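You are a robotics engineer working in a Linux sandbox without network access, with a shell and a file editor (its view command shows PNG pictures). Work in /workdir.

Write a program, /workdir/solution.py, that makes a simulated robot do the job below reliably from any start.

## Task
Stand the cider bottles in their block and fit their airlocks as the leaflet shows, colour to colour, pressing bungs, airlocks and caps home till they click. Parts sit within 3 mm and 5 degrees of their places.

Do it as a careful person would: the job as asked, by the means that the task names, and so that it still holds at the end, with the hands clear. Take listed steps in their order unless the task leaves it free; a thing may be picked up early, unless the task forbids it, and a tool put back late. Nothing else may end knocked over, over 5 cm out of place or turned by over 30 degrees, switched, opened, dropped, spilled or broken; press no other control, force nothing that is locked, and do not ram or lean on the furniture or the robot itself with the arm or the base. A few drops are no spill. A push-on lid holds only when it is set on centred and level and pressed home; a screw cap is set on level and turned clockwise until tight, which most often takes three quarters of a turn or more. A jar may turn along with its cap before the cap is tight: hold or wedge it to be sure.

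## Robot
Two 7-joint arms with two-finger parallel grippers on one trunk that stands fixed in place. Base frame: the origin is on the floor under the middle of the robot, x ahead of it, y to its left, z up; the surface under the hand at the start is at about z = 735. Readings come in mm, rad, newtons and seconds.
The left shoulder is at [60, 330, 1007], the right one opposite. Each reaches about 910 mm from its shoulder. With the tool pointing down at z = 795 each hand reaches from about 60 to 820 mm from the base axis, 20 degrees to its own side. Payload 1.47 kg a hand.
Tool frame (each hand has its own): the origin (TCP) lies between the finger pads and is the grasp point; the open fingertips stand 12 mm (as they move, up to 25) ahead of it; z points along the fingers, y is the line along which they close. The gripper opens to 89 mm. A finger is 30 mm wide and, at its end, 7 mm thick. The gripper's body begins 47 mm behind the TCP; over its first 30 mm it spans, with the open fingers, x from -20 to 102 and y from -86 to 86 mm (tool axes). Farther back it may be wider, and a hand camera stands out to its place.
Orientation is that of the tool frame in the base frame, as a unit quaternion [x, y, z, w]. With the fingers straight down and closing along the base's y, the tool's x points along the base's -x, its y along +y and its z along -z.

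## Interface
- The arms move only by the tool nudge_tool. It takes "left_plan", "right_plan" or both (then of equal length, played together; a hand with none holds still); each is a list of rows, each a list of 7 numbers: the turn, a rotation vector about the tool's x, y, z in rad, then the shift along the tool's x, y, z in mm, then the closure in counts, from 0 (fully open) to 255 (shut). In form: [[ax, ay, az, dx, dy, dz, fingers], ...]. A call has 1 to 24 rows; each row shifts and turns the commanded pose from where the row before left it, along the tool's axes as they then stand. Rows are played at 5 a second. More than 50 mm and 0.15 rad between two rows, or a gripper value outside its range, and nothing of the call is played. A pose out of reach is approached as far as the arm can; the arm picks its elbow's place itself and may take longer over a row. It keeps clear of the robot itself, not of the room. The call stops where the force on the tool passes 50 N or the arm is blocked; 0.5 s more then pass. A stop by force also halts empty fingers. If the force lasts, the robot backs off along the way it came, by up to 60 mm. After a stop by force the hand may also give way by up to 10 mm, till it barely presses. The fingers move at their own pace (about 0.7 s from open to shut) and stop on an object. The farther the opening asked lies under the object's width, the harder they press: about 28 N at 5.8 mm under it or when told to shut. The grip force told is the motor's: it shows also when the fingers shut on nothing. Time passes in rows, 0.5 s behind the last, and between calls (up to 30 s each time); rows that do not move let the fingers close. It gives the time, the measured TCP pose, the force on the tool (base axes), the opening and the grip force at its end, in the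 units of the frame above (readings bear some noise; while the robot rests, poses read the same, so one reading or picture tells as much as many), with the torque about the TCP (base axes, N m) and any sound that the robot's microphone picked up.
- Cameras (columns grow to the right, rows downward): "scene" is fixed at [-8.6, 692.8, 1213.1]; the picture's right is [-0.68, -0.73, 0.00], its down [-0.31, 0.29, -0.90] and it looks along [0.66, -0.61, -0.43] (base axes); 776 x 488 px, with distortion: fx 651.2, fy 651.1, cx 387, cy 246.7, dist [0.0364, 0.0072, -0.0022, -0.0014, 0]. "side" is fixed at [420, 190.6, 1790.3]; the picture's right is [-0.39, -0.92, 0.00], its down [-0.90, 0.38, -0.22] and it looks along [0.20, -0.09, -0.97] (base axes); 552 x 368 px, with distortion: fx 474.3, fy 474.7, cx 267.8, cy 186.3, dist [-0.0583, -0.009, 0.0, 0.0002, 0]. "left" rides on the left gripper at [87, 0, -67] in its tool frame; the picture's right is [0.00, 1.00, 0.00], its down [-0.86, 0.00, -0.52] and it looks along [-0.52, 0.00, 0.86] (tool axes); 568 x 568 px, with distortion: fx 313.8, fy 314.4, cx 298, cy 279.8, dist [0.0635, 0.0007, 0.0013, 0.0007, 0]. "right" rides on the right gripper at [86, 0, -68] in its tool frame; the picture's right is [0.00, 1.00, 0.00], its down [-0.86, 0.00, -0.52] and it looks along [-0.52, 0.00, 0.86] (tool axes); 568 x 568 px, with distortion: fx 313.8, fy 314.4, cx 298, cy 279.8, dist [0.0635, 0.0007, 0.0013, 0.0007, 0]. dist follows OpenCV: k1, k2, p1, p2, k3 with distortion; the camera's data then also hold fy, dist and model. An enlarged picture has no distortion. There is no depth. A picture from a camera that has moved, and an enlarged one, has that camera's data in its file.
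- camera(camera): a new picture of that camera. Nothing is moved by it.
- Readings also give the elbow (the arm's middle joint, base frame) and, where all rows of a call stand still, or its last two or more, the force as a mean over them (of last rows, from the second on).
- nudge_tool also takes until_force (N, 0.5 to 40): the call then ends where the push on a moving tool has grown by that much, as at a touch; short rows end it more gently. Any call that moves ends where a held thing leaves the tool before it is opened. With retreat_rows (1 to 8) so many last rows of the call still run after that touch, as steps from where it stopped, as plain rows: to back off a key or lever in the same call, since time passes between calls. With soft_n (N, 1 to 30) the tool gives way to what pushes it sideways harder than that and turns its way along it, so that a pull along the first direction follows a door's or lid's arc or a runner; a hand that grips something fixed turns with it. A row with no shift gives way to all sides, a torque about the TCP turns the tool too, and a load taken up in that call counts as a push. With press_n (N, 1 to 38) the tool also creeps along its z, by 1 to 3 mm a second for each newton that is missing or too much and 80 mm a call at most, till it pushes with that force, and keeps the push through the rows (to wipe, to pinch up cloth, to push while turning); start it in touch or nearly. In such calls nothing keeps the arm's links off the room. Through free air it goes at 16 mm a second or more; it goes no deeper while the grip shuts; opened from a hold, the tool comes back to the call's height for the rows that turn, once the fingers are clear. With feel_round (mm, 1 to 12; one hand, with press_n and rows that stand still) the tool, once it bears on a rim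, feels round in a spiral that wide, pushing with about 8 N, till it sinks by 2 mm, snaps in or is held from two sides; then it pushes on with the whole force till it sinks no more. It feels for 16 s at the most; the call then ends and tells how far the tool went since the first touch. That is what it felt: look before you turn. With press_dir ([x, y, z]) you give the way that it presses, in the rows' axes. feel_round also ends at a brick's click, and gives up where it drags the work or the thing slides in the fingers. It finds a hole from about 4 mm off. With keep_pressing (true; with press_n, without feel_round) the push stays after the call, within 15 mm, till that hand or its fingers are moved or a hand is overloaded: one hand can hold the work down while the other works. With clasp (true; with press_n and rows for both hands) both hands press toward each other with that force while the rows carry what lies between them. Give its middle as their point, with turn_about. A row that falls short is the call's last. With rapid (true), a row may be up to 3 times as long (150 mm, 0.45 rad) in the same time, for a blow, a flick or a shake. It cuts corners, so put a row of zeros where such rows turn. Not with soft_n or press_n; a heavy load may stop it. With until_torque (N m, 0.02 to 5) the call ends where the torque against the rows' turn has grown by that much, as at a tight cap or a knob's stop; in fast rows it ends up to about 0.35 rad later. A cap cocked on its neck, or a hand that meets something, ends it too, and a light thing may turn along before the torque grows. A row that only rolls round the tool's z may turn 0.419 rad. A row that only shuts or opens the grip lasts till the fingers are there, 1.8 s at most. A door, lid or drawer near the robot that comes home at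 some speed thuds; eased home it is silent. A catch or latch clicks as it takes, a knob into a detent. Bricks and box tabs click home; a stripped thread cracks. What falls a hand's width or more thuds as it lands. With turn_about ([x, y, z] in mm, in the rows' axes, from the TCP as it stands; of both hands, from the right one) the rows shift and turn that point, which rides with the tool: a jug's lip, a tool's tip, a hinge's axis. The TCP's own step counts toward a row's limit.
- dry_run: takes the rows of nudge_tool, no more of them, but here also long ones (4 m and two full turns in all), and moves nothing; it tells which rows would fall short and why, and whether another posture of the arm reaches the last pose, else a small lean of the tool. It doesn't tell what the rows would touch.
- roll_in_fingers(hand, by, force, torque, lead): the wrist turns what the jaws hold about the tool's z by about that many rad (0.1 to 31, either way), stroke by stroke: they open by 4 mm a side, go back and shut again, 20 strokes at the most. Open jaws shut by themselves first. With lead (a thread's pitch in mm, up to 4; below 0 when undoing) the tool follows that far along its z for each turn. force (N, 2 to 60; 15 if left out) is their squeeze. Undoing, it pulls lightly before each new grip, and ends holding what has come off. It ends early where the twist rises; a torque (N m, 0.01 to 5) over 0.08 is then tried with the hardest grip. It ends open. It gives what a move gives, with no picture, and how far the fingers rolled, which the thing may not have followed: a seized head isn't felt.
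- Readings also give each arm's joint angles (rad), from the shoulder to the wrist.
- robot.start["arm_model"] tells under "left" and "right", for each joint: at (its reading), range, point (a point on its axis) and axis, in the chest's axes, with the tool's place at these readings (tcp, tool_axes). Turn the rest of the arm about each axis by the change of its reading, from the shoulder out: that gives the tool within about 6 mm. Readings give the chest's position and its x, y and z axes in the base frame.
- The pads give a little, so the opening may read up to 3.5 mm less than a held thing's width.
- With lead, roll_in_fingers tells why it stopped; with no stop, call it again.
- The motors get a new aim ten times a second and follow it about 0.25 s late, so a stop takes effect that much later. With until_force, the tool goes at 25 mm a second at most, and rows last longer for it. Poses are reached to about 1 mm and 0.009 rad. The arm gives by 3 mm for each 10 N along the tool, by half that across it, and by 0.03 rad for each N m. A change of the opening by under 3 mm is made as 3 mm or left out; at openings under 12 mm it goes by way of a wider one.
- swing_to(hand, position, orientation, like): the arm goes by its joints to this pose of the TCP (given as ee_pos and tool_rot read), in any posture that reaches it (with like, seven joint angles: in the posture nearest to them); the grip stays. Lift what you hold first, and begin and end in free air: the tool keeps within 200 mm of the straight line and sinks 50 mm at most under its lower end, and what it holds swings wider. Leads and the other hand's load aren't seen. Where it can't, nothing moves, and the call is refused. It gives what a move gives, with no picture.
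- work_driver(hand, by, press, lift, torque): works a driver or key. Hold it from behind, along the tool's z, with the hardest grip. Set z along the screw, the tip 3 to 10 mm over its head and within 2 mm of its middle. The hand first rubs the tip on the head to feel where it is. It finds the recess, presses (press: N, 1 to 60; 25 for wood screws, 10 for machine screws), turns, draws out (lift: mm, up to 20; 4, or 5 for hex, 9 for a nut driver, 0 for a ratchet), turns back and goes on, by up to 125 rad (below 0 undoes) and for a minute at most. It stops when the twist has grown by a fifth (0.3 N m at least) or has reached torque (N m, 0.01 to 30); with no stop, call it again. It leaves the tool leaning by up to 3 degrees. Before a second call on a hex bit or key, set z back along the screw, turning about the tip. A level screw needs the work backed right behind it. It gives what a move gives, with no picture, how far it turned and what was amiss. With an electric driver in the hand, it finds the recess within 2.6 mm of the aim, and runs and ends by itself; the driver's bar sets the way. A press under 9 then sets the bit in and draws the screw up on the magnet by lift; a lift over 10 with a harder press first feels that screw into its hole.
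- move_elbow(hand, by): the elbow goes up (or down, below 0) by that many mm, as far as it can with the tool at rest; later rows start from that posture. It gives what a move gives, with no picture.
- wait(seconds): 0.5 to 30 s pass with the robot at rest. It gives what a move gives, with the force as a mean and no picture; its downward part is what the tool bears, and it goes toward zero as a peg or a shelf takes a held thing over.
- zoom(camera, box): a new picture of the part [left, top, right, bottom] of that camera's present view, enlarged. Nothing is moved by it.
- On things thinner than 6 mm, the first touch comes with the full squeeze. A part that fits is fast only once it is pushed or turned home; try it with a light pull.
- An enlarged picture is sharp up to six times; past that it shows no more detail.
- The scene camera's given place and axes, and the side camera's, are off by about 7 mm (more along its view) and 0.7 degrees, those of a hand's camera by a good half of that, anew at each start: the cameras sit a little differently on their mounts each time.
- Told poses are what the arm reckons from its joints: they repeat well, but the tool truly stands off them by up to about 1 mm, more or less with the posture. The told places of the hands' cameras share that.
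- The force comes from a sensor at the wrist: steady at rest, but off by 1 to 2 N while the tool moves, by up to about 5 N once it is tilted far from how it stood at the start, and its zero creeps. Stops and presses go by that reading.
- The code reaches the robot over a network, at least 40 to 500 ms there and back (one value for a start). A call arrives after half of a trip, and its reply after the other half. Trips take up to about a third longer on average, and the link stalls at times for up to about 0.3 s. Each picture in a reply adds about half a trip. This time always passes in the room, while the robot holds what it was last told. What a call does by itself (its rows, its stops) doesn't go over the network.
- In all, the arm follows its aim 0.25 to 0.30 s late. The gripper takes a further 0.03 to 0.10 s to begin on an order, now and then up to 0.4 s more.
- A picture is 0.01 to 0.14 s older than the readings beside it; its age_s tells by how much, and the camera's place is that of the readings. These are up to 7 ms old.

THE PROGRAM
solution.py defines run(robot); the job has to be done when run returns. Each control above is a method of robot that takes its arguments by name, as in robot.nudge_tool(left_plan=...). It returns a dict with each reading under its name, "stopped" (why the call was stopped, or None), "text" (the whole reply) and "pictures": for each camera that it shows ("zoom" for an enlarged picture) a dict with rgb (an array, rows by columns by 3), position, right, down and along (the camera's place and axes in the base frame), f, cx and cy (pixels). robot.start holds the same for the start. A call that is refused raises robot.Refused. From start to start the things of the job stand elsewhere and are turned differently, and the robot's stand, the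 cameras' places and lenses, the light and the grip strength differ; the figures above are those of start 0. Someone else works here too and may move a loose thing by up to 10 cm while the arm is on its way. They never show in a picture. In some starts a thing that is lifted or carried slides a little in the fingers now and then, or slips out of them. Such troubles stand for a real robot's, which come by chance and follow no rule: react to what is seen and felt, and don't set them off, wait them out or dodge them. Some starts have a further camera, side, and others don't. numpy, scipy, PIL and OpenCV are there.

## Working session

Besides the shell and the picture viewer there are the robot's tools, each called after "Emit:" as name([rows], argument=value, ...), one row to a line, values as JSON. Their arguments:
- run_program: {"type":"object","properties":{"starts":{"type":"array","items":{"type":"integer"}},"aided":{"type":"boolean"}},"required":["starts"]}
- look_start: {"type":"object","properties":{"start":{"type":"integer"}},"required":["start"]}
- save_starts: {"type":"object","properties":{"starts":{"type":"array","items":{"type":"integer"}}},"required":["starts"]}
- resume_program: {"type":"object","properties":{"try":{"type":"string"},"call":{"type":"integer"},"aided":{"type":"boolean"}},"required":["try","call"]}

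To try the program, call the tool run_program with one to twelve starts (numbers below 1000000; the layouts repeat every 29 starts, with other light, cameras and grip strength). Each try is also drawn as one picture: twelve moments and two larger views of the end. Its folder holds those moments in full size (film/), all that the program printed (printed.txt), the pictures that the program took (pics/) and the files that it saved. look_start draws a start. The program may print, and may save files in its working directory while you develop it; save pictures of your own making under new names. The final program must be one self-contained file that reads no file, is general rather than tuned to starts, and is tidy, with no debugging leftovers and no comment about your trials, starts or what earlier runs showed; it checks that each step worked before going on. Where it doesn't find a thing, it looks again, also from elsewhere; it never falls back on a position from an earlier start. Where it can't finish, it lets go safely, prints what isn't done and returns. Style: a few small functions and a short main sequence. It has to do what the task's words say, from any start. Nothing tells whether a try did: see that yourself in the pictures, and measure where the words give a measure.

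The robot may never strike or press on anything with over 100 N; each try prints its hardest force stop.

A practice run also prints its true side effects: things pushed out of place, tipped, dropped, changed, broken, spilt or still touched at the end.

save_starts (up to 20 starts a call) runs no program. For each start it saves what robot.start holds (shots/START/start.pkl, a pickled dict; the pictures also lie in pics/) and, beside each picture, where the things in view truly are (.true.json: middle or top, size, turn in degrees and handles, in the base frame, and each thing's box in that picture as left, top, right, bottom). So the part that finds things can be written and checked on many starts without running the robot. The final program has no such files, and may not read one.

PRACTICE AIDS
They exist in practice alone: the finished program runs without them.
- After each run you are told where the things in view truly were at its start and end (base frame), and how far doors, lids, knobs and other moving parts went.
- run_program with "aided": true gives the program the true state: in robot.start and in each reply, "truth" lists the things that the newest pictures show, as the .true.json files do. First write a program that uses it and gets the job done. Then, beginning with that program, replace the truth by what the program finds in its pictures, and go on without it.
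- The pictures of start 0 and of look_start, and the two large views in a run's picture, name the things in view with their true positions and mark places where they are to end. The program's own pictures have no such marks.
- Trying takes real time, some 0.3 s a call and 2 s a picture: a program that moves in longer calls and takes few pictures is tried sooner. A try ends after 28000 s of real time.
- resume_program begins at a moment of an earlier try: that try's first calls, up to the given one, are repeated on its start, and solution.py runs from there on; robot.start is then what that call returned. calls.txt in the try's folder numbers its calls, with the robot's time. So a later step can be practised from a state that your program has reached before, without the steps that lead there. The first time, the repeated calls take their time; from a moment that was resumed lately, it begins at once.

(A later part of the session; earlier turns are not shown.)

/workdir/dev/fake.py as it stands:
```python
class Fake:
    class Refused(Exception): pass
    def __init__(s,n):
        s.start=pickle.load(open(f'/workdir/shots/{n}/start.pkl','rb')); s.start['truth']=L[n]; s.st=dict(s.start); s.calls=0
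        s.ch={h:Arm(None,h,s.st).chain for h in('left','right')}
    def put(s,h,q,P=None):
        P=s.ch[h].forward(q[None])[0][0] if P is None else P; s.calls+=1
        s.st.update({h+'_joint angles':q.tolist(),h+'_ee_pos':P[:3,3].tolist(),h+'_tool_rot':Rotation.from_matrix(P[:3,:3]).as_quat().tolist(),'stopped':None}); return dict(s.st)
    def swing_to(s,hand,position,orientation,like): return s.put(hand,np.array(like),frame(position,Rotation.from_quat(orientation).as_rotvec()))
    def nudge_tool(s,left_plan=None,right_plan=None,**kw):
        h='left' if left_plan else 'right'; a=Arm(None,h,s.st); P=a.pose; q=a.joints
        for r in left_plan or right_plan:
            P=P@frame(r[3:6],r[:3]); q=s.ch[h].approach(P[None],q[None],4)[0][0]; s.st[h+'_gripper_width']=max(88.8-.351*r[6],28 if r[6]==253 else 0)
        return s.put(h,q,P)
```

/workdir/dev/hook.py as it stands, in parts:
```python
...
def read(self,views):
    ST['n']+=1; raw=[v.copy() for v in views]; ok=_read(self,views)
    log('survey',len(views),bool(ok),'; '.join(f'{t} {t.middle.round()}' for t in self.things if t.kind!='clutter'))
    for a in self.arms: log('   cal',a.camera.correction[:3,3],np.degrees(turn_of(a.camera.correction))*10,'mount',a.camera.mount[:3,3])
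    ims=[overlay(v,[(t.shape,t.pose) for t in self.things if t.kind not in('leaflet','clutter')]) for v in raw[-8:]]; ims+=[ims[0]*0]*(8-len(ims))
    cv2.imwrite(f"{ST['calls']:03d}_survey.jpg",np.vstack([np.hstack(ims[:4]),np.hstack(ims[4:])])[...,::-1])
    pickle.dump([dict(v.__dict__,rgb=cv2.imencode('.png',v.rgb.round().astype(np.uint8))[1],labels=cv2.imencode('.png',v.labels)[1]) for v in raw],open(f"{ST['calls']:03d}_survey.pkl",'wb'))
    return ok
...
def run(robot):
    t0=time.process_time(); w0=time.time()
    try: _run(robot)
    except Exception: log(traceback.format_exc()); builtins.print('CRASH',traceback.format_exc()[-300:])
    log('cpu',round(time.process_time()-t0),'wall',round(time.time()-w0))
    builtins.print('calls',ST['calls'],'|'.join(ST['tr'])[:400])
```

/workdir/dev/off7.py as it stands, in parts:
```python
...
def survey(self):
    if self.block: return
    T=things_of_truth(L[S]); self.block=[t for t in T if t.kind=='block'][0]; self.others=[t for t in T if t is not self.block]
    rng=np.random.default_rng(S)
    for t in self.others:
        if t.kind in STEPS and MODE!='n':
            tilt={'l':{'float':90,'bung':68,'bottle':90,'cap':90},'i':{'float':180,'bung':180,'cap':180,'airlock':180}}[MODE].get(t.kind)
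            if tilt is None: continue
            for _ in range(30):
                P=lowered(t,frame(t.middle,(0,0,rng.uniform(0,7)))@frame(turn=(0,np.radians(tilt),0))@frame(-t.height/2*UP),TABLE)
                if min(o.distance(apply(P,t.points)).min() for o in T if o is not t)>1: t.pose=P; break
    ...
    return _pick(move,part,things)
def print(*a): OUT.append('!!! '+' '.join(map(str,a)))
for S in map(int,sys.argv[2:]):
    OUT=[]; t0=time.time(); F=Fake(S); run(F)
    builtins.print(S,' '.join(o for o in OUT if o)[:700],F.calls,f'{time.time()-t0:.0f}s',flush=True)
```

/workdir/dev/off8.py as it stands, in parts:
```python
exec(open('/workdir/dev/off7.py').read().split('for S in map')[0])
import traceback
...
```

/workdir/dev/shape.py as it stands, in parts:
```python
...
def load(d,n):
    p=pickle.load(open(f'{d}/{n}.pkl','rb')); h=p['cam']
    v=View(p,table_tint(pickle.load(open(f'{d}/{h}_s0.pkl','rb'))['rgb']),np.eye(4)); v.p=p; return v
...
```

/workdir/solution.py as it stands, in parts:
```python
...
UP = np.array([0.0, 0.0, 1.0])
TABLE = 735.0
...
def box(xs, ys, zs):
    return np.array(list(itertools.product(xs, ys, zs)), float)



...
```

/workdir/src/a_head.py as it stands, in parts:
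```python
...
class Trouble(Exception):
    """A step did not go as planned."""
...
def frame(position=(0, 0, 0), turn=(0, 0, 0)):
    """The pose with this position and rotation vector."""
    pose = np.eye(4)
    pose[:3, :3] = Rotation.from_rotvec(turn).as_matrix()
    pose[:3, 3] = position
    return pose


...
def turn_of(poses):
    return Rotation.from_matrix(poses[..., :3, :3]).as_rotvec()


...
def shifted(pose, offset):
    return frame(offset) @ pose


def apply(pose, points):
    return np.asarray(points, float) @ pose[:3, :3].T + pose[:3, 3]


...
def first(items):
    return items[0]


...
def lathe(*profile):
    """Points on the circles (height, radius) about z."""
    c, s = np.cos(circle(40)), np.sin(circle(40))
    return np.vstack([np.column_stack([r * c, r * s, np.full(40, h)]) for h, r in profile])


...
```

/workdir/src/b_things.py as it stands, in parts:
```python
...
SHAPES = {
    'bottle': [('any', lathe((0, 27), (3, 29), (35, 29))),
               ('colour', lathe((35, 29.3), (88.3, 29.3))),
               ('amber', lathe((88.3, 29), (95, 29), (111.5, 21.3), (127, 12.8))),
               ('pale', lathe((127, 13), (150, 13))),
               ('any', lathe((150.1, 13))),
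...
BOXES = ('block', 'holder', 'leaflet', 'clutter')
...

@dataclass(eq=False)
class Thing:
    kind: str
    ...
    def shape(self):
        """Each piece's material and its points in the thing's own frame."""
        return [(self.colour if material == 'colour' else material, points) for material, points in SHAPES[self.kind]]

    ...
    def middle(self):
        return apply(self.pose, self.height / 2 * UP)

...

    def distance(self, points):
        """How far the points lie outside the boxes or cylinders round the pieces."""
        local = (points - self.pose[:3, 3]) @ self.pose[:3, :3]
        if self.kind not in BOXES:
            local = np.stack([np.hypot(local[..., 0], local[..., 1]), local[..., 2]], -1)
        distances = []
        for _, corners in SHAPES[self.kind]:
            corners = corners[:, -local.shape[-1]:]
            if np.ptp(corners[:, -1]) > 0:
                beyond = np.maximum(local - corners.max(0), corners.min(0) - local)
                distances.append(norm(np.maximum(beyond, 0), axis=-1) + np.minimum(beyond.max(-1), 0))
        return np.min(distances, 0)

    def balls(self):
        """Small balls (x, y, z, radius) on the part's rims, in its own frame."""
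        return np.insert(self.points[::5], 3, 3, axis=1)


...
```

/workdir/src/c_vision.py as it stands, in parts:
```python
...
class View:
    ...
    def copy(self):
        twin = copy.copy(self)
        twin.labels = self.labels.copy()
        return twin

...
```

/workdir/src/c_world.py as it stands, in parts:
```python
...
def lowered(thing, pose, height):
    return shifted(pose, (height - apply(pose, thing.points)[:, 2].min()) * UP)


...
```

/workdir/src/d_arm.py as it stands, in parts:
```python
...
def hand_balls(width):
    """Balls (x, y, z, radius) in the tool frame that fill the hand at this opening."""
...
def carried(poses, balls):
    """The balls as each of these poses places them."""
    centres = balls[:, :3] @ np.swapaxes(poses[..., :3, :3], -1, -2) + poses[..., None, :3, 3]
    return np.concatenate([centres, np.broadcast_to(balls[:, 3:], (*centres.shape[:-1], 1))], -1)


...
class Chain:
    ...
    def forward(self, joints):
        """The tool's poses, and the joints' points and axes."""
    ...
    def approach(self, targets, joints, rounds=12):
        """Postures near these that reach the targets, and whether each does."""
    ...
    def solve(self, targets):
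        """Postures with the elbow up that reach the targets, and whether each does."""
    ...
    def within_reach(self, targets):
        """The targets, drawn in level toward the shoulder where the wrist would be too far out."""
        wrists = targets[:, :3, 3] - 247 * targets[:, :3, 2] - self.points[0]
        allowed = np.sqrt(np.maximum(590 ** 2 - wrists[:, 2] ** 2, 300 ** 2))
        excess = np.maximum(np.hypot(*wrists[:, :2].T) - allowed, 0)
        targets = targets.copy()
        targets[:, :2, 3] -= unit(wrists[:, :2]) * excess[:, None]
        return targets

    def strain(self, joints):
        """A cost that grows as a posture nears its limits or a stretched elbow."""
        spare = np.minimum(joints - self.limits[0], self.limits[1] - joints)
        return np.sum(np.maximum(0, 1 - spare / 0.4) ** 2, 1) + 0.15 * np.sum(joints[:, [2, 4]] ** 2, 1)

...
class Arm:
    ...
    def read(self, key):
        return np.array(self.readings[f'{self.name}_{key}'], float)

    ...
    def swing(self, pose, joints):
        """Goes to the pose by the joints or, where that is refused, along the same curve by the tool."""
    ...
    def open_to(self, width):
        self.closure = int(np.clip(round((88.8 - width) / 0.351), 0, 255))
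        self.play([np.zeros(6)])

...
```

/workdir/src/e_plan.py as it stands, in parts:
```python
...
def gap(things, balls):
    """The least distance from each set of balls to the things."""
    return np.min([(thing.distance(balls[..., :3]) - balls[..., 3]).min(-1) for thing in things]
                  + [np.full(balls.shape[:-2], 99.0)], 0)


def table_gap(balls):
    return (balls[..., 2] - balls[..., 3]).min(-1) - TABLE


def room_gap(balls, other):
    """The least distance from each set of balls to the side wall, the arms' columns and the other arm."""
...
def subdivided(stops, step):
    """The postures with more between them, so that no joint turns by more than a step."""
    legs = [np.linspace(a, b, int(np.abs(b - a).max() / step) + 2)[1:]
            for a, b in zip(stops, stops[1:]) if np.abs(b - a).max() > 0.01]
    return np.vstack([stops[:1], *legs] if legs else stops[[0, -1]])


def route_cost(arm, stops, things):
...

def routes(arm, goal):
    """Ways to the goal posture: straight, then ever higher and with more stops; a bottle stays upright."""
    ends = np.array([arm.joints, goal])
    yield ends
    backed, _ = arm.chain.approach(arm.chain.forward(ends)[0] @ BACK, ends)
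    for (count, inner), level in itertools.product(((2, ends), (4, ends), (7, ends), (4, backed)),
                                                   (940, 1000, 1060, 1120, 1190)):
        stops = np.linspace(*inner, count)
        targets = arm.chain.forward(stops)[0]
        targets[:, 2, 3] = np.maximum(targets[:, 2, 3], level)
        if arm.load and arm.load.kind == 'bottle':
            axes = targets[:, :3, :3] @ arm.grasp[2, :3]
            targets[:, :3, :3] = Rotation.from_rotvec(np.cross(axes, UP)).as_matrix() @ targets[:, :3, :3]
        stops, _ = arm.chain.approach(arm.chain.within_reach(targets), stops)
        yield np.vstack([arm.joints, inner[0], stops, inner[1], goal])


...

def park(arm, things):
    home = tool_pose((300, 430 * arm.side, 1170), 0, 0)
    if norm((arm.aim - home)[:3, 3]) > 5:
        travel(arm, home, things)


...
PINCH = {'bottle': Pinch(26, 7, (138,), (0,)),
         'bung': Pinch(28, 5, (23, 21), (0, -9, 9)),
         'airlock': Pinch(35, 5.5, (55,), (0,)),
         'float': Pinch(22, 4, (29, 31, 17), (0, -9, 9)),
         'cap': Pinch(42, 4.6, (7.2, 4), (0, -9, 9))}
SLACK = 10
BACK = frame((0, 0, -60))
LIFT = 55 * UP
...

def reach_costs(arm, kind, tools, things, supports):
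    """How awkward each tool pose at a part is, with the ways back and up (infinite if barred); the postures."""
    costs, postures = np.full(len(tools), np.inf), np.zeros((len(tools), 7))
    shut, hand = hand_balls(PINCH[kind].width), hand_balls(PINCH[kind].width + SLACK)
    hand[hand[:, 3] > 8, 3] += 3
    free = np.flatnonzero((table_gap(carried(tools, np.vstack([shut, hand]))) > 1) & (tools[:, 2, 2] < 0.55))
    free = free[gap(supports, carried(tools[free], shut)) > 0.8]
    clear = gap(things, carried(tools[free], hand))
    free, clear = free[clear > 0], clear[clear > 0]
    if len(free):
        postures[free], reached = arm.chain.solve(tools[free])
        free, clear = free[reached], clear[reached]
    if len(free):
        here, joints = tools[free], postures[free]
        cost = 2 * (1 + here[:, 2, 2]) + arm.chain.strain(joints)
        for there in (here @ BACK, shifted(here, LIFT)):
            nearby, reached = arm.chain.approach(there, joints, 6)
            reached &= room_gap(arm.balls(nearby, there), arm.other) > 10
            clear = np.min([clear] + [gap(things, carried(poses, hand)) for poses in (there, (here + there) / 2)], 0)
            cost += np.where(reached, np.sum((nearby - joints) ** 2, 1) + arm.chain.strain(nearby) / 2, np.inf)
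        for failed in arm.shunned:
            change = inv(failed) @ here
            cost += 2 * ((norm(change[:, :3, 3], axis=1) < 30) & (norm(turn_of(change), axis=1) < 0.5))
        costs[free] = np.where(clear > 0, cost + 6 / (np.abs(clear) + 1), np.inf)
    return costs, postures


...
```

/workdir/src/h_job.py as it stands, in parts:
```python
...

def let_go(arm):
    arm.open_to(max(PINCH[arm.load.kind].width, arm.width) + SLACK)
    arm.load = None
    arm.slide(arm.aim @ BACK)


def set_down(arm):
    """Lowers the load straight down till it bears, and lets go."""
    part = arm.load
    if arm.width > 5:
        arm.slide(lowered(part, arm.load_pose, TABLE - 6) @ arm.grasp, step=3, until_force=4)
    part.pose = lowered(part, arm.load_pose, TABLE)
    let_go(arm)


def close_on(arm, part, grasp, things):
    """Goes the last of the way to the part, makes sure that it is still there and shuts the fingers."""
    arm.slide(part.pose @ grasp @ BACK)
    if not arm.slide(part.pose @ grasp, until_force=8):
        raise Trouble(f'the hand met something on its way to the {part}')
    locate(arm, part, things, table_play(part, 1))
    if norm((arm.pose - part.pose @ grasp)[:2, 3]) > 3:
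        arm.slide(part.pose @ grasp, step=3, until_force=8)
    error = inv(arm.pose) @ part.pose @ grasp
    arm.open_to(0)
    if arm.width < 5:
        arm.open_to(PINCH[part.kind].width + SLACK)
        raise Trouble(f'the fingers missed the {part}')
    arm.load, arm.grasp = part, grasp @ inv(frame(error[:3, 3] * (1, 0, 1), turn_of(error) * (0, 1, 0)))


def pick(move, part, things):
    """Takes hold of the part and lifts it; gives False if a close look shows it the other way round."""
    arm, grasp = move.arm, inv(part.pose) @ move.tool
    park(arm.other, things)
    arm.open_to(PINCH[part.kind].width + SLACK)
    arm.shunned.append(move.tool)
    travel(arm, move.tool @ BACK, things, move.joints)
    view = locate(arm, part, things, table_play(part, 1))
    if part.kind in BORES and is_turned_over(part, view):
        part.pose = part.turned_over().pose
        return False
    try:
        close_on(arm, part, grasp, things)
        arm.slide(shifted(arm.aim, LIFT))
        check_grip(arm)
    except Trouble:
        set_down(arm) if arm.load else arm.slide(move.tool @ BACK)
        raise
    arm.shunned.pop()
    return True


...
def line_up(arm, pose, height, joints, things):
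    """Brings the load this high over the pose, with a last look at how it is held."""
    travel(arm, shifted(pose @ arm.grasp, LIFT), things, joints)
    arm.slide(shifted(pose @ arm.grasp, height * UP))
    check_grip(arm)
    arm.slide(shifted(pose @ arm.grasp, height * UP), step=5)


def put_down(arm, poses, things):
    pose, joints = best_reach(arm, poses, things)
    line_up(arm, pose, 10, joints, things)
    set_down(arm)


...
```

```bash
cd /workdir; python3 - <<'E'
p='src/b_things.py'; s=open(p).read()
i=s.index('    def distance(self, points):'); j=s.index('    def balls(self):')
s=s[:i]+'''    def distance(self, points):
        """How far the points lie outside the boxes or cylinders round the pieces."""
        x, y, z = np.tensordot(self.pose[:3, :3].T, np.moveaxis(points - self.pose[:3, 3], -1, 0), 1)
        local = np.array([x, y, z] if self.kind in BOXES else [np.sqrt(x * x + y * y), z])
        distances = []
        for material, corners in SHAPES[self.kind]:
            low, high = (bound[-len(local):].reshape(-1, *[1] * x.ndim) for bound in (corners.min(0), corners.max(0)))
            if high[-1] > low[-1] and material != 'rim':
                beyond = np.maximum(local - high, low - local)
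                distances.append(np.sqrt(np.sum(np.maximum(beyond, 0) ** 2, 0)) + np.minimum(beyond.max(0), 0))
        return np.min(distances, 0)

'''+s[j:]
open(p,'w').write(s)

p='src/d_arm.py'; s=open(p).read()
s=s.replace("590 ** 2","615 ** 2")
open(p,'w').write(s)

p='src/e_plan.py'; s=open(p).read()
s=s.replace('''    """The least distance from each set of balls to the things."""
    return np.min([(thing.distance(balls[..., :3]) - balls[..., 3]).min(-1) for thing in things]
                  + [np.full(balls.shape[:-2], 99.0)], 0)
''','''    """The least distance from each set of balls to the things, as far as they are near."""
    gaps, centres = np.full(balls.shape[:-1], 70.0), np.moveaxis(balls[..., :3], -1, 0).copy()
    for thing in things:
        corners = apply(thing.pose, thing.points)
        near = np.all([np.maximum(values - high, low - values) < balls[..., 3] + 70
                       for values, low, high in zip(centres, corners.min(0), corners.max(0))], 0)
        gaps[near] = np.minimum(gaps[near], thing.distance(balls[near, :3]) - balls[near, 3])
    return gaps.min(-1)
''')
i=s.index('def routes(arm, goal):'); j=s.index('def park(')
s=s[:i]+'''def raised(arm, stops, level, offset=(0, 0, 0)):
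    """Postures like these with the tool shifted and at least this high; a held bottle stays upright."""
    targets = shifted(arm.chain.forward(stops)[0], offset)
    targets[:, 2, 3] = np.maximum(targets[:, 2, 3], level)
    if arm.load and arm.load.kind == 'bottle':
        axes = targets[:, :3, :3] @ arm.grasp[2, :3]
        targets[:, :3, :3] = Rotation.from_rotvec(np.cross(axes, UP)).as_matrix() @ targets[:, :3, :3]
    return arm.chain.approach(arm.chain.within_reach(targets), stops)[0]


def routes(arm, ends):
    """Ways between two postures: straight, then ever higher and with more stops."""
    yield ends
    backed, _ = arm.chain.approach(arm.chain.forward(ends)[0] @ BACK, ends)
    for (count, inner), level in itertools.product(((2, ends), (4, ends), (7, ends), (4, backed)),
                                                   (940, 1000, 1060, 1120, 1190)):
        yield np.vstack([ends[0], inner[0], raised(arm, np.linspace(*inner, count), level), inner[1], ends[1]])


def detours(arm, ends):
    """Ways between two postures that go round by the side."""
    for level, offset in itertools.product((1000, 1100), lathe((0, 100), (0, 200))[::5]):
        first_stop, last_stop = raised(arm, ends, level - 60)
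        yield np.vstack([ends[0], first_stop, raised(arm, np.linspace(*ends, 4), level, offset), last_stop, ends[1]])


def travel(arm, target, things, near=None):
    """Brings the tool to the target by the best clear route, in a posture like near."""
    (goal,), (reached,) = (arm.chain.solve(target[None]) if near is None else
                           arm.chain.approach(target[None], near[None]))
    things, ends = [thing for thing in things if thing is not arm.load], np.array([arm.joints, goal])
    for ways in (routes, detours):
        cost, stops = min(((route_cost(arm, stops, things), stops) for stops in ways(arm, ends)), key=first)
        if reached and cost < np.inf:
            stops = subdivided(stops, 1.2)[1:]
            for stop, pose in zip(stops, [*arm.chain.forward(stops)[0][:-1], target]):
                arm.swing(pose, stop)
            return
    raise Trouble(f'the {arm.name} arm has no clear way')


'''+s[j:]
s=s.replace("(0, -9, 9)","(0, -11, 11)")
s=s.replace("SLACK = 10\n","SLACKS = (10, 7, 4)\n")
i=s.index('def reach_costs('); j=s.index('@dataclass\nclass Move')
s=s[:i]+'''def opening_at(tool, part, things):
    """As wide an opening for the part as there is room for at this tool pose."""
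    for width in PINCH[part.kind].width + np.array(SLACKS):
        balls = carried(tool, hand_balls(width))
        if table_gap(balls) > 1 and gap([thing for thing in things if thing is not part], balls) > 0.5:
            break
    return width


def reach_costs(arm, kind, tools, things, supports):
    """How awkward each tool pose at a part is, with the ways back and up (infinite if barred); the postures."""
    costs, postures = np.full(len(tools), np.inf), np.zeros((len(tools), 7))
    shut, hand, wide = (hand_balls(PINCH[kind].width + slack) for slack in (0, min(SLACKS), max(SLACKS)))
    hand[hand[:, 3] > 8, 3] += 4
    free = np.flatnonzero(tools[:, 2, 2] < 0.55)
    free = free[table_gap(carried(tools[free], np.vstack([shut, hand]))) > 0.8]
    free = free[gap(supports, carried(tools[free], shut)) > 0.8]
    clear = gap(things, carried(tools[free], hand))
    free, clear = free[clear > -1], clear[clear > -1]
    if len(free):
        postures[free], reached = arm.chain.solve(tools[free])
        free, clear = free[reached], clear[reached]
    if len(free):
        here, joints = tools[free], postures[free]
        cost = 2 * (1 + here[:, 2, 2]) + arm.chain.strain(joints) + (table_gap(carried(here, wide)) < 1)
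        for there in (here @ BACK, shifted(here, LIFT)):
            nearby, reached = arm.chain.approach(there, joints, 6)
            reached &= room_gap(arm.balls(nearby, there), arm.other) > 10
            clear = np.min([clear] + [gap(things, carried(poses, hand)) for poses in (there, (here + there) / 2)], 0)
            cost += np.where(reached, np.sum((nearby - joints) ** 2, 1) + arm.chain.strain(nearby) / 2, np.inf)
        for failed in arm.shunned:
            change = inv(failed) @ here
            cost += 2 * ((norm(change[:, :3, 3], axis=1) < 30) & (norm(turn_of(change), axis=1) < 0.5))
        costs[free] = np.where(clear > -1, cost + 10 / np.maximum(clear + 2, 1), np.inf)
    return costs, postures


'''+s[j:]
open(p,'w').write(s)

p='src/h_job.py'; s=open(p).read()
s=s.replace('''def let_go(arm):
    arm.open_to(max(PINCH[arm.load.kind].width, arm.width) + SLACK)
''','''def let_go(arm, things=()):
    arm.open_to(max(opening_at(arm.pose, arm.load, things), arm.width + min(SLACKS)))
''')
s=s.replace("def set_down(arm):","def set_down(arm, things):").replace("""    part.pose = lowered(part, arm.load_pose, TABLE)
    let_go(arm)""","""    part.pose = lowered(part, arm.load_pose, TABLE)
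    let_go(arm, things)""")
s=s.replace("set_down(arm) if arm.load","set_down(arm, things) if arm.load").replace("""    line_up(arm, pose, 10, joints, things)
    set_down(arm)""","""    line_up(arm, pose, 10, joints, things)
    set_down(arm, things)""").replace("            set_down(arm)\n","            set_down(arm, bench.things)\n")
s=s.replace("""    error = inv(arm.pose) @ part.pose @ grasp
    arm.open_to(0)
    if arm.width < 5:
        arm.open_to(PINCH[part.kind].width + SLACK)
""","""    error, opening = inv(arm.pose) @ part.pose @ grasp, arm.width
    arm.open_to(0)
    if arm.width < 5:
        arm.open_to(opening)
""")
s=s.replace("    arm.open_to(PINCH[part.kind].width + SLACK)\n    arm.shunned","    arm.open_to(opening_at(move.tool, part, things))\n    arm.shunned")
open(p,'w').write(s)
p='dev/off7.py'; s=open(p).read()
s=s.replace("    rng=np.random.default_rng(S)\n","    rng=np.random.default_rng(S)\n    for a in self.arms[::-1]: park(a,[Thing('clutter','',frame((300,0,TABLE)))])\n")
s=s.replace("def print(*a): OUT.append('!!! '+' '.join(map(str,a)))","def print(*a):\n    if 'Not done' not in a[0]: OUT.append('!!! '+' '.join(map(str,a)))\nTRIES=2")
open(p,'w').write(s)
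E
grep -n "SLACK\b" src/*.py; export OMP_NUM_THREADS=1; (timeout 570 python3 dev/off7.py n $(seq 0 14) > /tmp/a.txt 2>&1 &  timeout 570 python3 dev/off7.py n $(seq 15 28) > /tmp/b.txt 2>&1; wait); cat /tmp/a.txt /tmp/b.txt
```

```text
0 |bo l0.4 0 |bo r1.0 30 |bu l0.6 0 |bu l0.6 15 |ca l3.4 30R |ai l2.1 75 |ai r2.1 60 |fl r1.9 30 |fl r2.3 45 |ca l1.0 -0 |ca l1.1 15 215 33s
1 |bo l0.5 15 |bo r1.2 30 |bu l0.6 15 |bu l0.8 15 |ai l2.0 -45 |ai r2.2 75 |fl l1.1 -15 |fl l1.1 15 |ca l1.7 30 |ca l1.1 15 187 39s
2 |bo l0.4 0 |bo l0.5 15 !!! Trouble: the left arm has no clear way. |bo l0.5 15 !!! Trouble: the left arm has no clear way. 50 12s
3 |bo l0.5 15 |bo l1.2 30 |bu l5.7 75 |bu r0.7 -15 |ai r2.2 75 |ai r2.4 60 |fl r1.0 0 |fl r1.1 15 |ca r0.5 0 |ca r1.3 15 191 40s
4 |bo l0.5 15 |bo l2.2 45 |bu l0.5 0 |bu l0.4 0 |ai l2.4 -60 |ai r2.2 60 |fl r1.1 15 |fl r1.5 30 |ca r0.4 0 |ca r0.5 0 187 33s
5 |bo l0.4 0 |bo l2.0 45 |bu l0.5 0 |bu l0.8 15 |ai l2.5 -75 |ai r2.3 75 |fl r0.7 0 |fl r0.6 0 |ca r0.7 0 |ca r0.5 0 191 37s
6 |bo l0.5 15 |bo l1.0 30 |bu l0.6 15 |bu l0.5 0 |ai l1.8 -45 |ai r2.1 75 |fl l1.3 15 |fl r0.9 0R |fl r1.5 30 |ca r1.6 30 |ca l1.5 30 195 41s
7 |bo l0.5 15 |bo l0.4 0 |bu l0.6 15 |bu l0.9 15 |ai l2.9 -75 |ai r2.6 90 |fl l1.2 15 |fl l0.5 0 |ca l1.3 15 |ca r0.9 0R |ca r1.5 30 208 38s
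8 |bo l0.5 15 |bo r1.1 -30 v0.0/33/230 |bu l0.6 15 |bu l0.6 0 |ai l2.5 -60 |ai l1.8 60 |fl r3.7 45R |fl r1.6 30 |fl l1.8 -15R |fl l1.1 15 |ca l1.6 -30 |ca l1.1 -15 230 39s
9 |bo l0.5 15 |bo r0.6 -15 v0.9/18/230 |bu l1.3 -30 |bu r0.6 0 |ai l2.1 -60 |ai r2.1 60 |fl r0.4 0 |fl r0.6 0 |ca l1.2 -15 |ca l2.1 30 186 34s
10 |bo l0.4 0 |bo l0.6 15 v0.9/5/340 |bu l0.6 0 |bu l0.7 15 |ai l2.0 60 |ai l3.5 105 v1.0/51/180 |fl l0.6 0 |fl l0.4 0 |ca l0.4 0 |ca r0.8 0R |ca r0.4 0 206 36s
11 |bo l1.9 45 |bo r0.4 0 |bu l2.1 45 |bu r0.8 15 |ai l2.1 60 |ai l4.3 120 v1.0/57/180 |fl l1.2 15 |fl l1.9 30 |ca l1.0 15 |ca l0.5 0 189 36s
12 |bo l0.4 0 |bo r2.0 -45 v0.0/48/280 |bu r0.4 0 |bu r0.5 0 |ai l2.3 75 |ai r2.4 -75 |fl r1.1 15 |fl r1.5 15 |ca r0.5 0 |ca r1.1 15 172 40s
13 |bo l0.7 15 |bo l0.5 0 |bu l0.4 0 |bu l0.6 0 |ai l2.3 75 |ai l2.0 45 |fl r0.6 0 |fl r1.6 30 |ca l1.9 15R |ca l0.4 0 |ca l0.4 0 213 37s
14 |bo l0.4 0 |bo r1.0 -30 v0.0/33/230 |bu l0.5 0 |bu l1.4 -30 |ai l2.2 -45 |ai r2.7 90 |fl l2.4 0 !!! Trouble: the left arm has no clear way. |fl l2.5 0 !!! Trouble: the left arm has no clear way. 125 30s
15 |ai l3.0 90R |bo l1.0 30 |bo r2.0 45 |bu r0.5 15 |bu r1.4 30 |ai l1.9 -45 |ai l2.5 -60 |fl l1.3 -15 |fl l1.5 30 |ca l0.5 0 |ca l1.5 30 206 30s
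16 |bo r0.4 0 |bo r0.6 0 |bu l1.3 30 |bu r0.7 -15 |ai r3.7 60 |ai r1.9 -45 |fl l0.6 0 |fl r2.4 45 |ca l2.6 30R |ca l0.5 -0 |ca l1.2 15 214 36s
17 |bo l0.6 15 |bo l0.5 15 |bu l0.9 15 |bu l0.7 15 |ai l2.6 60 |ai l2.0 -60 |fl r3.4 45R |fl r1.5 30 |fl r1.0 15 |ca l2.0 0R |ca l1.2 15 |ca l0.4 0 222 43s
18 |bo r1.0 30 |bo r2.0 45 |bu l0.7 -15 |bu r1.6 15R |bu r2.0 45 |ai r2.4 75 |ai r3.2 75 |fl l1.1 15 |fl l2.5 45 |ca l1.1 15 |ca l1.5 30 206 38s
19 |bo l0.5 15 |bo r0.5 0 v0.9/11/280 |bu r0.6 0 |bu r0.4 0 |ai l4.3 90 |ai r2.0 -60 |fl l1.1 15 |fl r0.5 0 |ca r0.6 0 |ca r0.4 0 183 35s
20 |bo l0.6 15 |bo r0.6 15 v0.8/5/280 |bu r0.6 0 |bu r0.5 0 |ai l2.9 75 |ai r2.6 60 |fl r0.5 0 |fl r0.6 0 |ca r0.4 0 |ca r0.6 0 179 38s
21 |bo l0.4 0 |bo r0.5 -15 v0.9/18/230 |bu l0.4 0 |bu l1.1 15 |ai l1.8 -30 |ai r1.9 -45 |fl l1.0 0 |fl r1.4 -15 |ca l1.0 0 |ca r1.1 15 200 26s
22 |bo l0.5 15 |bo r0.6 15 |bu l0.5 0 |bu l0.4 0 |ai l2.9 -60 |ai l1.9 -45 |fl l0.6 0 |fl r1.8 -30 |ca l0.5 0 |ca l2.7 45 184 35s
23 |bo l0.6 15 |bo l1.0 30 |bu l0.7 15 |bu l0.6 0 |ai l2.0 -60 |ai l3.2 -90 v1.0/58/180 |fl l1.5 30 |fl l0.6 0 |ca l1.6 30 |ca l0.5 0 190 36s
24 |bo l1.8 45 |bo r0.5 0 |bu r0.5 0 |bu r0.6 15 |ai l4.6 120R |ai l2.5 75 |ai r3.1 90 |fl r0.6 0 |fl r1.1 15 |ca r1.3 15 |ca r0.4 0 213 42s
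25 |bo r0.6 15 |bo r0.4 0 |bu r2.3 45 |bu r0.6 0 |ai l3.4 90 |ai r2.1 60 |fl r1.3 15 |fl r0.7 0 |ca r1.1 15 |ca r0.6 0 187 28s
26 |bo l0.5 0 v0.0/20/280 |bo r2.3 45R |bo r0.4 -0 |bu r1.9 30 |bu r0.5 0 |ai l3.2 90 |ai l1.9 -45 |fl l1.2 -15 |fl l0.8 0 |ca l1.1 15 |ca l0.7 0 212 38s
27 |bo r0.5 15 v0.8/5/280 |bo r0.4 0 |bu l2.2 45 |bu r1.8 30R |bu r0.5 0 |ai l2.1 -60 |ai l6.3 -120R |ai l2.3 60 |fl l0.5 0 |fl l0.5 0 |ca l1.6 30 |ca r1.2 0R |ca r1.1 15 245 47s
28 |bo r0.5 15 |bo r0.5 15 |bu l2.3 0 |bu r0.6 -15 |ai l1.9 60 |ai r2.1 -45 |fl l1.1 15 |fl r1.3 15 |ca r1.2 15 |ca r1.6 30 188 38s
```

```bash
cd /workdir; cat > dev/off8.py <<'E'
exec(open('/workdir/dev/off7.py').read().split('for S in map')[0])
import traceback
_tr=travel
def travel(arm,target,things,near=None):
    try: _tr(arm,target,things,near)
    except Trouble:
        builtins.print('noway',traceback.extract_stack()[-2].name,arm.pose[:3,3],arm.pose[:3,2],arm.joints,target[:3,3],target[:3,2],near)
        builtins.print([f'{t} {t.middle.round()}' for t in things])
        (goal,), (reached,) = arm.chain.approach(target[None], near[None]); th=[t for t in things if t is not arm.load]; ends=np.array([arm.joints,goal])
        for stops in list(routes(arm,ends))[::2]+list(detours(arm,ends))[::6]:
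            path=subdivided(stops,.05); b=arm.balls(path); k=np.argmin(gap(th,b)); P=arm.chain.forward(path)[0]
            t=min(th,key=lambda t:gap([t],b[k])); ball=b[k][np.argmin(t.distance(b[k][:,:3])-b[k][:,3])]
            builtins.print(reached,gap(th,b).min().round(),table_gap(b).min().round(),room_gap(b,arm.other).min().round(),gap(th,b)[[0,-1]],k,len(path),P[k,:3,3].round(),t,ball.round())
        raise SystemExit
for S in map(int,sys.argv[2:]):
    OUT=[]; F=Fake(S); builtins.print('=====',S)
    try: run(F)
    except SystemExit: pass
E
export OMP_NUM_THREADS=1; python3 dev/off8.py n 2 14
```

```text
===== 2
noway insert [ 512.61 -129.95  945.03] [ 0.19 -0.17 -0.97] [ 0.8   0.42 -0.01  1.62 -0.02  0.83  0.08] [687.96  88.62 972.02] [ 0.26 -0.   -0.97] [ 0.42  0.52 -0.03  1.39 -0.1   0.99  0.44]
['block [675.  71. 758.]', 'red bottle [619.  65. 822.]', 'float [496. 231. 753.]', 'green bottle [ 516. -133.  865.]', 'float [ 740. -187.  753.]', 'red bung [411. 108. 750.]', 'red airlock [434. 302. 753.]', 'red cap [660. 495. 742.]', 'green bung [ 512. -224.  750.]', 'green airlock [510.  95. 753.]', 'green cap [ 847. -301.  742.]', 'holder [ 644. -210.  748.]', 'holder [644. 390. 748.]']
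True -5.0 52.0 262.0 [52.82 18.07] 6 9 [653.  26. 965.] red bottle [641.  49. 813.   3.]
True -16.0 52.0 259.0 [52.82 18.07] 10 16 [ 635.   74. 1000.] red bottle [611.  77. 848.   3.]
True -3.0 52.0 213.0 [52.82 18.07] 22 26 [ 659.  101. 1026.] red bottle [644.  80. 874.   3.]
True -27.0 52.0 262.0 [52.82 18.07] 7 14 [636.  44. 966.] red bottle [625.  65. 811.   3.]
True -5.0 52.0 239.0 [52.82 18.07] 17 21 [ 657.  102. 1019.] red bottle [641.  81. 867.   3.]
True 3.0 52.0 174.0 [52.82 18.07] 30 34 [ 659.  101. 1035.] red bottle [645.  82. 880.   3.]
True -16.0 52.0 259.0 [52.82 18.07] 13 20 [ 631.   64. 1000.] red bottle [607.  67. 848.   3.]
True -3.0 52.0 213.0 [52.82 18.07] 26 30 [ 659.  101. 1026.] red bottle [644.  80. 874.   3.]
True -11.0 52.0 256.0 [52.82 18.07] 9 21 [ 601.   24. 1021.] red bottle [613.  49. 866.   3.]
True 2.0 52.0 238.0 [52.82 18.07] 17 24 [ 641.  102. 1050.] red bottle [625.  82. 898.   3.]
True 6.0 52.0 173.0 [52.82 18.07] 31 35 [ 672.   89. 1030.] red bottle [648.  89. 878.   3.]
True -16.0 52.0 262.0 [52.82 18.07] 9 19 [ 632.   60. 1000.] red bottle [608.  66. 848.   3.]
True -18.0 52.0 206.0 [52.82 18.07] 15 21 [647.  84. 979.] red bottle [631.  64. 859.   3.]
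True -17.0 52.0 67.0 [52.82 18.07] 32 38 [644.  98. 977.] red bottle [628.  78. 857.   3.]
True -7.0 52.0 246.0 [52.82 18.07] 23 28 [ 651.  104. 1019.] red bottle [635.  84. 867.   3.]
True -7.0 52.0 246.0 [52.82 18.07] 27 32 [ 651.  104. 1019.] red bottle [635.  84. 867.   3.]
True -7.0 52.0 146.0 [52.82 18.07] 27 32 [ 651.  104. 1019.] red bottle [635.  84. 867.   3.]
===== 14
noway pick [ 300.  430. 1170.] [ 0. -0. -1.] [-0.39 -0.65 -0.    2.02 -0.    1.77 -0.39] [720.    83.   844.74] [ 0.  0. -1.] [ 0.36  1.09 -0.    0.9   0.    1.16  2.56]
['block [634.  40. 758.]', 'red bottle [640.  96. 822.]', 'green bottle [640. -16. 822.]', 'red bung [640.  96. 896.]', 'green bung [640. -16. 896.]', 'red airlock [640.  96. 929.]', 'green airlock [640. -16. 929.]', 'float [419. 151. 753.]', 'float [720.  83. 753.]', 'red cap [355. 222. 742.]', 'green cap [525. -41. 742.]', 'holder [644. 340. 748.]']
True -3.0 85.0 96.0 [70.   14.98] 55 61 [718. 130. 897.] red airlock [666. 105. 945.  14.]
True -20.0 85.0 96.0 [70.   14.98] 66 76 [655. 107. 950.] red airlock [639.  96. 948.   3.]
True -11.0 85.0 96.0 [70.   14.98] 72 80 [671. 101. 968.] red airlock [648. 100. 946.   3.]
True -20.0 85.0 96.0 [70.   14.98] 68 76 [680.  98. 898.] red airlock [662.  85. 975.  31.]
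True -17.0 85.0 96.0 [70.   14.98] 69 78 [664. 104. 963.] red airlock [643.  93. 955.   6.]
True -8.0 85.0 96.0 [70.   14.98] 77 85 [671. 101. 983.] red airlock [648. 101. 961.   3.]
True -20.0 85.0 96.0 [70.   14.98] 66 76 [655. 107. 950.] red airlock [639.  96. 948.   3.]
True -11.0 85.0 96.0 [70.   14.98] 72 80 [671. 101. 968.] red airlock [648. 100. 946.   3.]
True -19.0 85.0 96.0 [70.   14.98] 72 91 [658. 106. 937.] red airlock [637.  95. 938.   6.]
True -4.0 85.0 96.0 [70.   14.98] 78 91 [679.  98. 978.] red airlock [656.  97. 957.   3.]
True 4.0 85.0 96.0 [70.   14.98] 83 94 [686.  96. 992.] red airlock [663.  95. 971.   3.]
True -20.0 85.0 96.0 [70.   14.98] 75 83 [680.  98. 898.] red airlock [662.  85. 975.  31.]
True -20.0 85.0 96.0 [70.   14.98] 74 82 [680.  98. 898.] red airlock [662.  85. 975.  31.]
True -20.0 85.0 -104.0 [70.   14.98] 92 100 [680.  98. 898.] red airlock [662.  85. 975.  31.]
True -20.0 85.0 96.0 [70.   14.98] 77 86 [662. 105. 958.] red airlock [642.  93. 950.   6.]
True -20.0 85.0 96.0 [70.   14.98] 80 89 [662. 105. 958.] red airlock [642.  93. 950.   6.]
True -20.0 85.0 96.0 [70.   14.98] 80 89 [662. 105. 958.] red airlock [642.  93. 950.   6.]
```

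```bash
cd /workdir; python3 - <<'E'
p='src/e_plan.py'; s=open(p).read()
i=s.index('def raised('); j=s.index('def park(')
s=s[:i]+'''def raised(arm, stops, level):
    """Postures like these with the tool at least this high; a held bottle stays upright."""
    targets = arm.chain.forward(stops)[0]
    targets[:, 2, 3] = np.maximum(targets[:, 2, 3], level)
    if arm.load and arm.load.kind == 'bottle':
        axes = targets[:, :3, :3] @ arm.grasp[2, :3]
        targets[:, :3, :3] = Rotation.from_rotvec(np.cross(axes, UP)).as_matrix() @ targets[:, :3, :3]
    return arm.chain.approach(arm.chain.within_reach(targets), stops)[0]


def ways_out(arm, posture, things):
    """Postures that can be reached straight from this one, the roomiest and least stretched first."""
    pose = arm.chain.forward(posture[None])[0][0]
    offsets = box((-130, -60, 0, 60), (-130, -60, 0, 60, 130), (0, 70))
    targets = np.array([pose @ BACK] + [shifted(pose, offset) for offset in offsets])
    stops, _ = arm.chain.approach(targets, np.tile(posture, (len(targets), 1)))
    merits = gap(things, arm.balls(stops)) + 20 * stops[:, 3]
    return [stop for stop in stops[np.argsort(-merits)]
            if route_cost(arm, np.array([posture, stop]), things) < np.inf] + [posture]


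def routes(arm, ends, things):
    """Sets of ways between two postures, each ever higher: first directly, then by ways out at both ends."""
    def over(inner):
        return [np.vstack([ends[0], inner[0], raised(arm, np.linspace(*inner, count), level), inner[1], ends[1]])
                for count in (2, 4, 7) for level in (940, 1000, 1060, 1120, 1190)]

    yield [ends] + over(ends)
    exits = [ways_out(arm, end, things)[:3] for end in ends]
    yield over([ends[0], exits[1][0]]) + over([exits[0][0], ends[1]])
    for inner in itertools.product(*exits):
        yield over(inner)


def travel(arm, target, things, near=None):
    """Brings the tool to the target by a clear route, in a posture like near."""
    (goal,), (reached,) = (arm.chain.solve(target[None]) if near is None else
                           arm.chain.approach(target[None], near[None]))
    things = [thing for thing in things if thing is not arm.load]
    for ways in routes(arm, np.array([arm.joints, goal]), things) if reached else ():
        cost, stops = min(((route_cost(arm, stops, things), stops) for stops in ways), key=first)
        if cost < np.inf:
            stops = subdivided(stops, 1.2)[1:]
            for stop, pose in zip(stops, [*arm.chain.forward(stops)[0][:-1], target]):
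                arm.swing(pose, stop)
            return
    raise Trouble(f'the {arm.name} arm has no clear way')


'''+s[j:]
open(p,'w').write(s)
E
export OMP_NUM_THREADS=1; (timeout 570 python3 dev/off7.py n 2 14 0 15 > /tmp/a.txt 2>&1 ; timeout 400 python3 dev/off7.py l 0 1 2 4 >> /tmp/a.txt 2>&1) &  timeout 570 python3 dev/off7.py i 0 1 2 4 5 > /tmp/b.txt 2>&1; wait; cat /tmp/a.txt /tmp/b.txt
```

```text
2 |bo l0.4 0 |bo l0.5 15 v0.8/5/280 |bu l0.5 0 |bu l0.6 15 |ai l1.9 -45 |ai l2.4 60 |fl l0.5 0 |fl l3.0 45 |ca l0.5 0 |ca r2.9 30R |ca r1.8 30 203 38s
14 |bo l0.4 0 |bo r1.0 -30 v0.0/33/230 |bu l0.5 0 |bu l1.4 -30 |ai l2.2 -45 |ai r2.7 90 |fl l2.4 0 !!! Trouble: the left arm has no clear way. |fl l2.5 0 |fl r1.1 15 |ca l0.9 0 |ca l1.4 -15 189 36s
0 |bo l0.4 0 |bo r1.0 30 |bu l0.6 0 |bu l0.6 15 |ca l3.4 30R |ai l2.1 75 |ai r2.1 60 |fl r1.9 30 |fl r2.3 45 |ca l1.0 -0 |ca l1.1 15 215 33s
15 |ai l3.0 90R |bo l1.0 30 |bo r2.0 45 |bu r0.5 15 |bu r1.4 30 |ai l1.9 -45 |ai l2.5 -60 |fl l1.3 -15 |fl l1.5 30 |ca l0.5 0 |ca l1.5 30 206 30s
0 |ca l1.9 -105R |bo l2.1 -45 v0.0/48/230 !!! Trouble: no hand can get at the green bottle. !!! Trouble: no hand can get at the green bottle. 43 7s
1 |bo l2.1 -60 v0.0/63/280 |bo r4.1 75 v1.0/46/340 |bu l1.5 -45 |bu r1.4 -30 |ai l2.0 -45 |ai r2.2 -45 v1.0/48/180 |fl l3.0 75 |fl l2.7 75 |ca l2.2 60 |ca r1.9 60 208 21s
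2 |bo l2.2 -60 !!! Trouble: the hand cannot look at the place for the red bottle. |bo l0.5 -0 |bo r3.2 -60 v0.0/63/280 |bu r1.3 -30 |bu r1.5 30 |ai l2.0 -45 |ai l2.4 60 |fl l2.8 75 |fl r3.8 90 |ca l2.1 75 |ca r3.8 -120R |ca r2.4 60 225 23s
4 |bo l3.0 -60 v0.0/63/280 |bo r3.9 90R |bo r0.4 0 |bu l1.6 45 |bu r1.5 30 |ai l2.4 -60 |ai r2.2 60 |fl r4.2 90 |fl r3.5 60R |fl l0.4 -0 |ca l2.0 60 |ca l2.0 60 237 24s
0 |bo l0.4 0 |bo r1.0 30 !!! Trouble: no hand can get at the red bung. !!! Trouble: no hand can get at the red bung. 42 11s
1 |bo l0.5 15 |bo r1.2 30 !!! Trouble: no hand can get at the red bung. !!! Trouble: no hand can get at the red bung. 39 12s
2 |bo l0.4 0 |bo l0.5 15 v0.8/5/280 !!! Trouble: no hand can get at the red bung. !!! Trouble: no hand can get at the red bung. 40 14s
4 |bo l0.5 15 |bo l2.2 45 !!! Trouble: no hand can get at the red bung. !!! Trouble: no hand can get at the red bung. 45 13s
5 |bo l0.4 0 |bo l2.0 45 !!! Trouble: no hand can get at the red bung. !!! Trouble: no hand can get at the red bung. 44 13s
```

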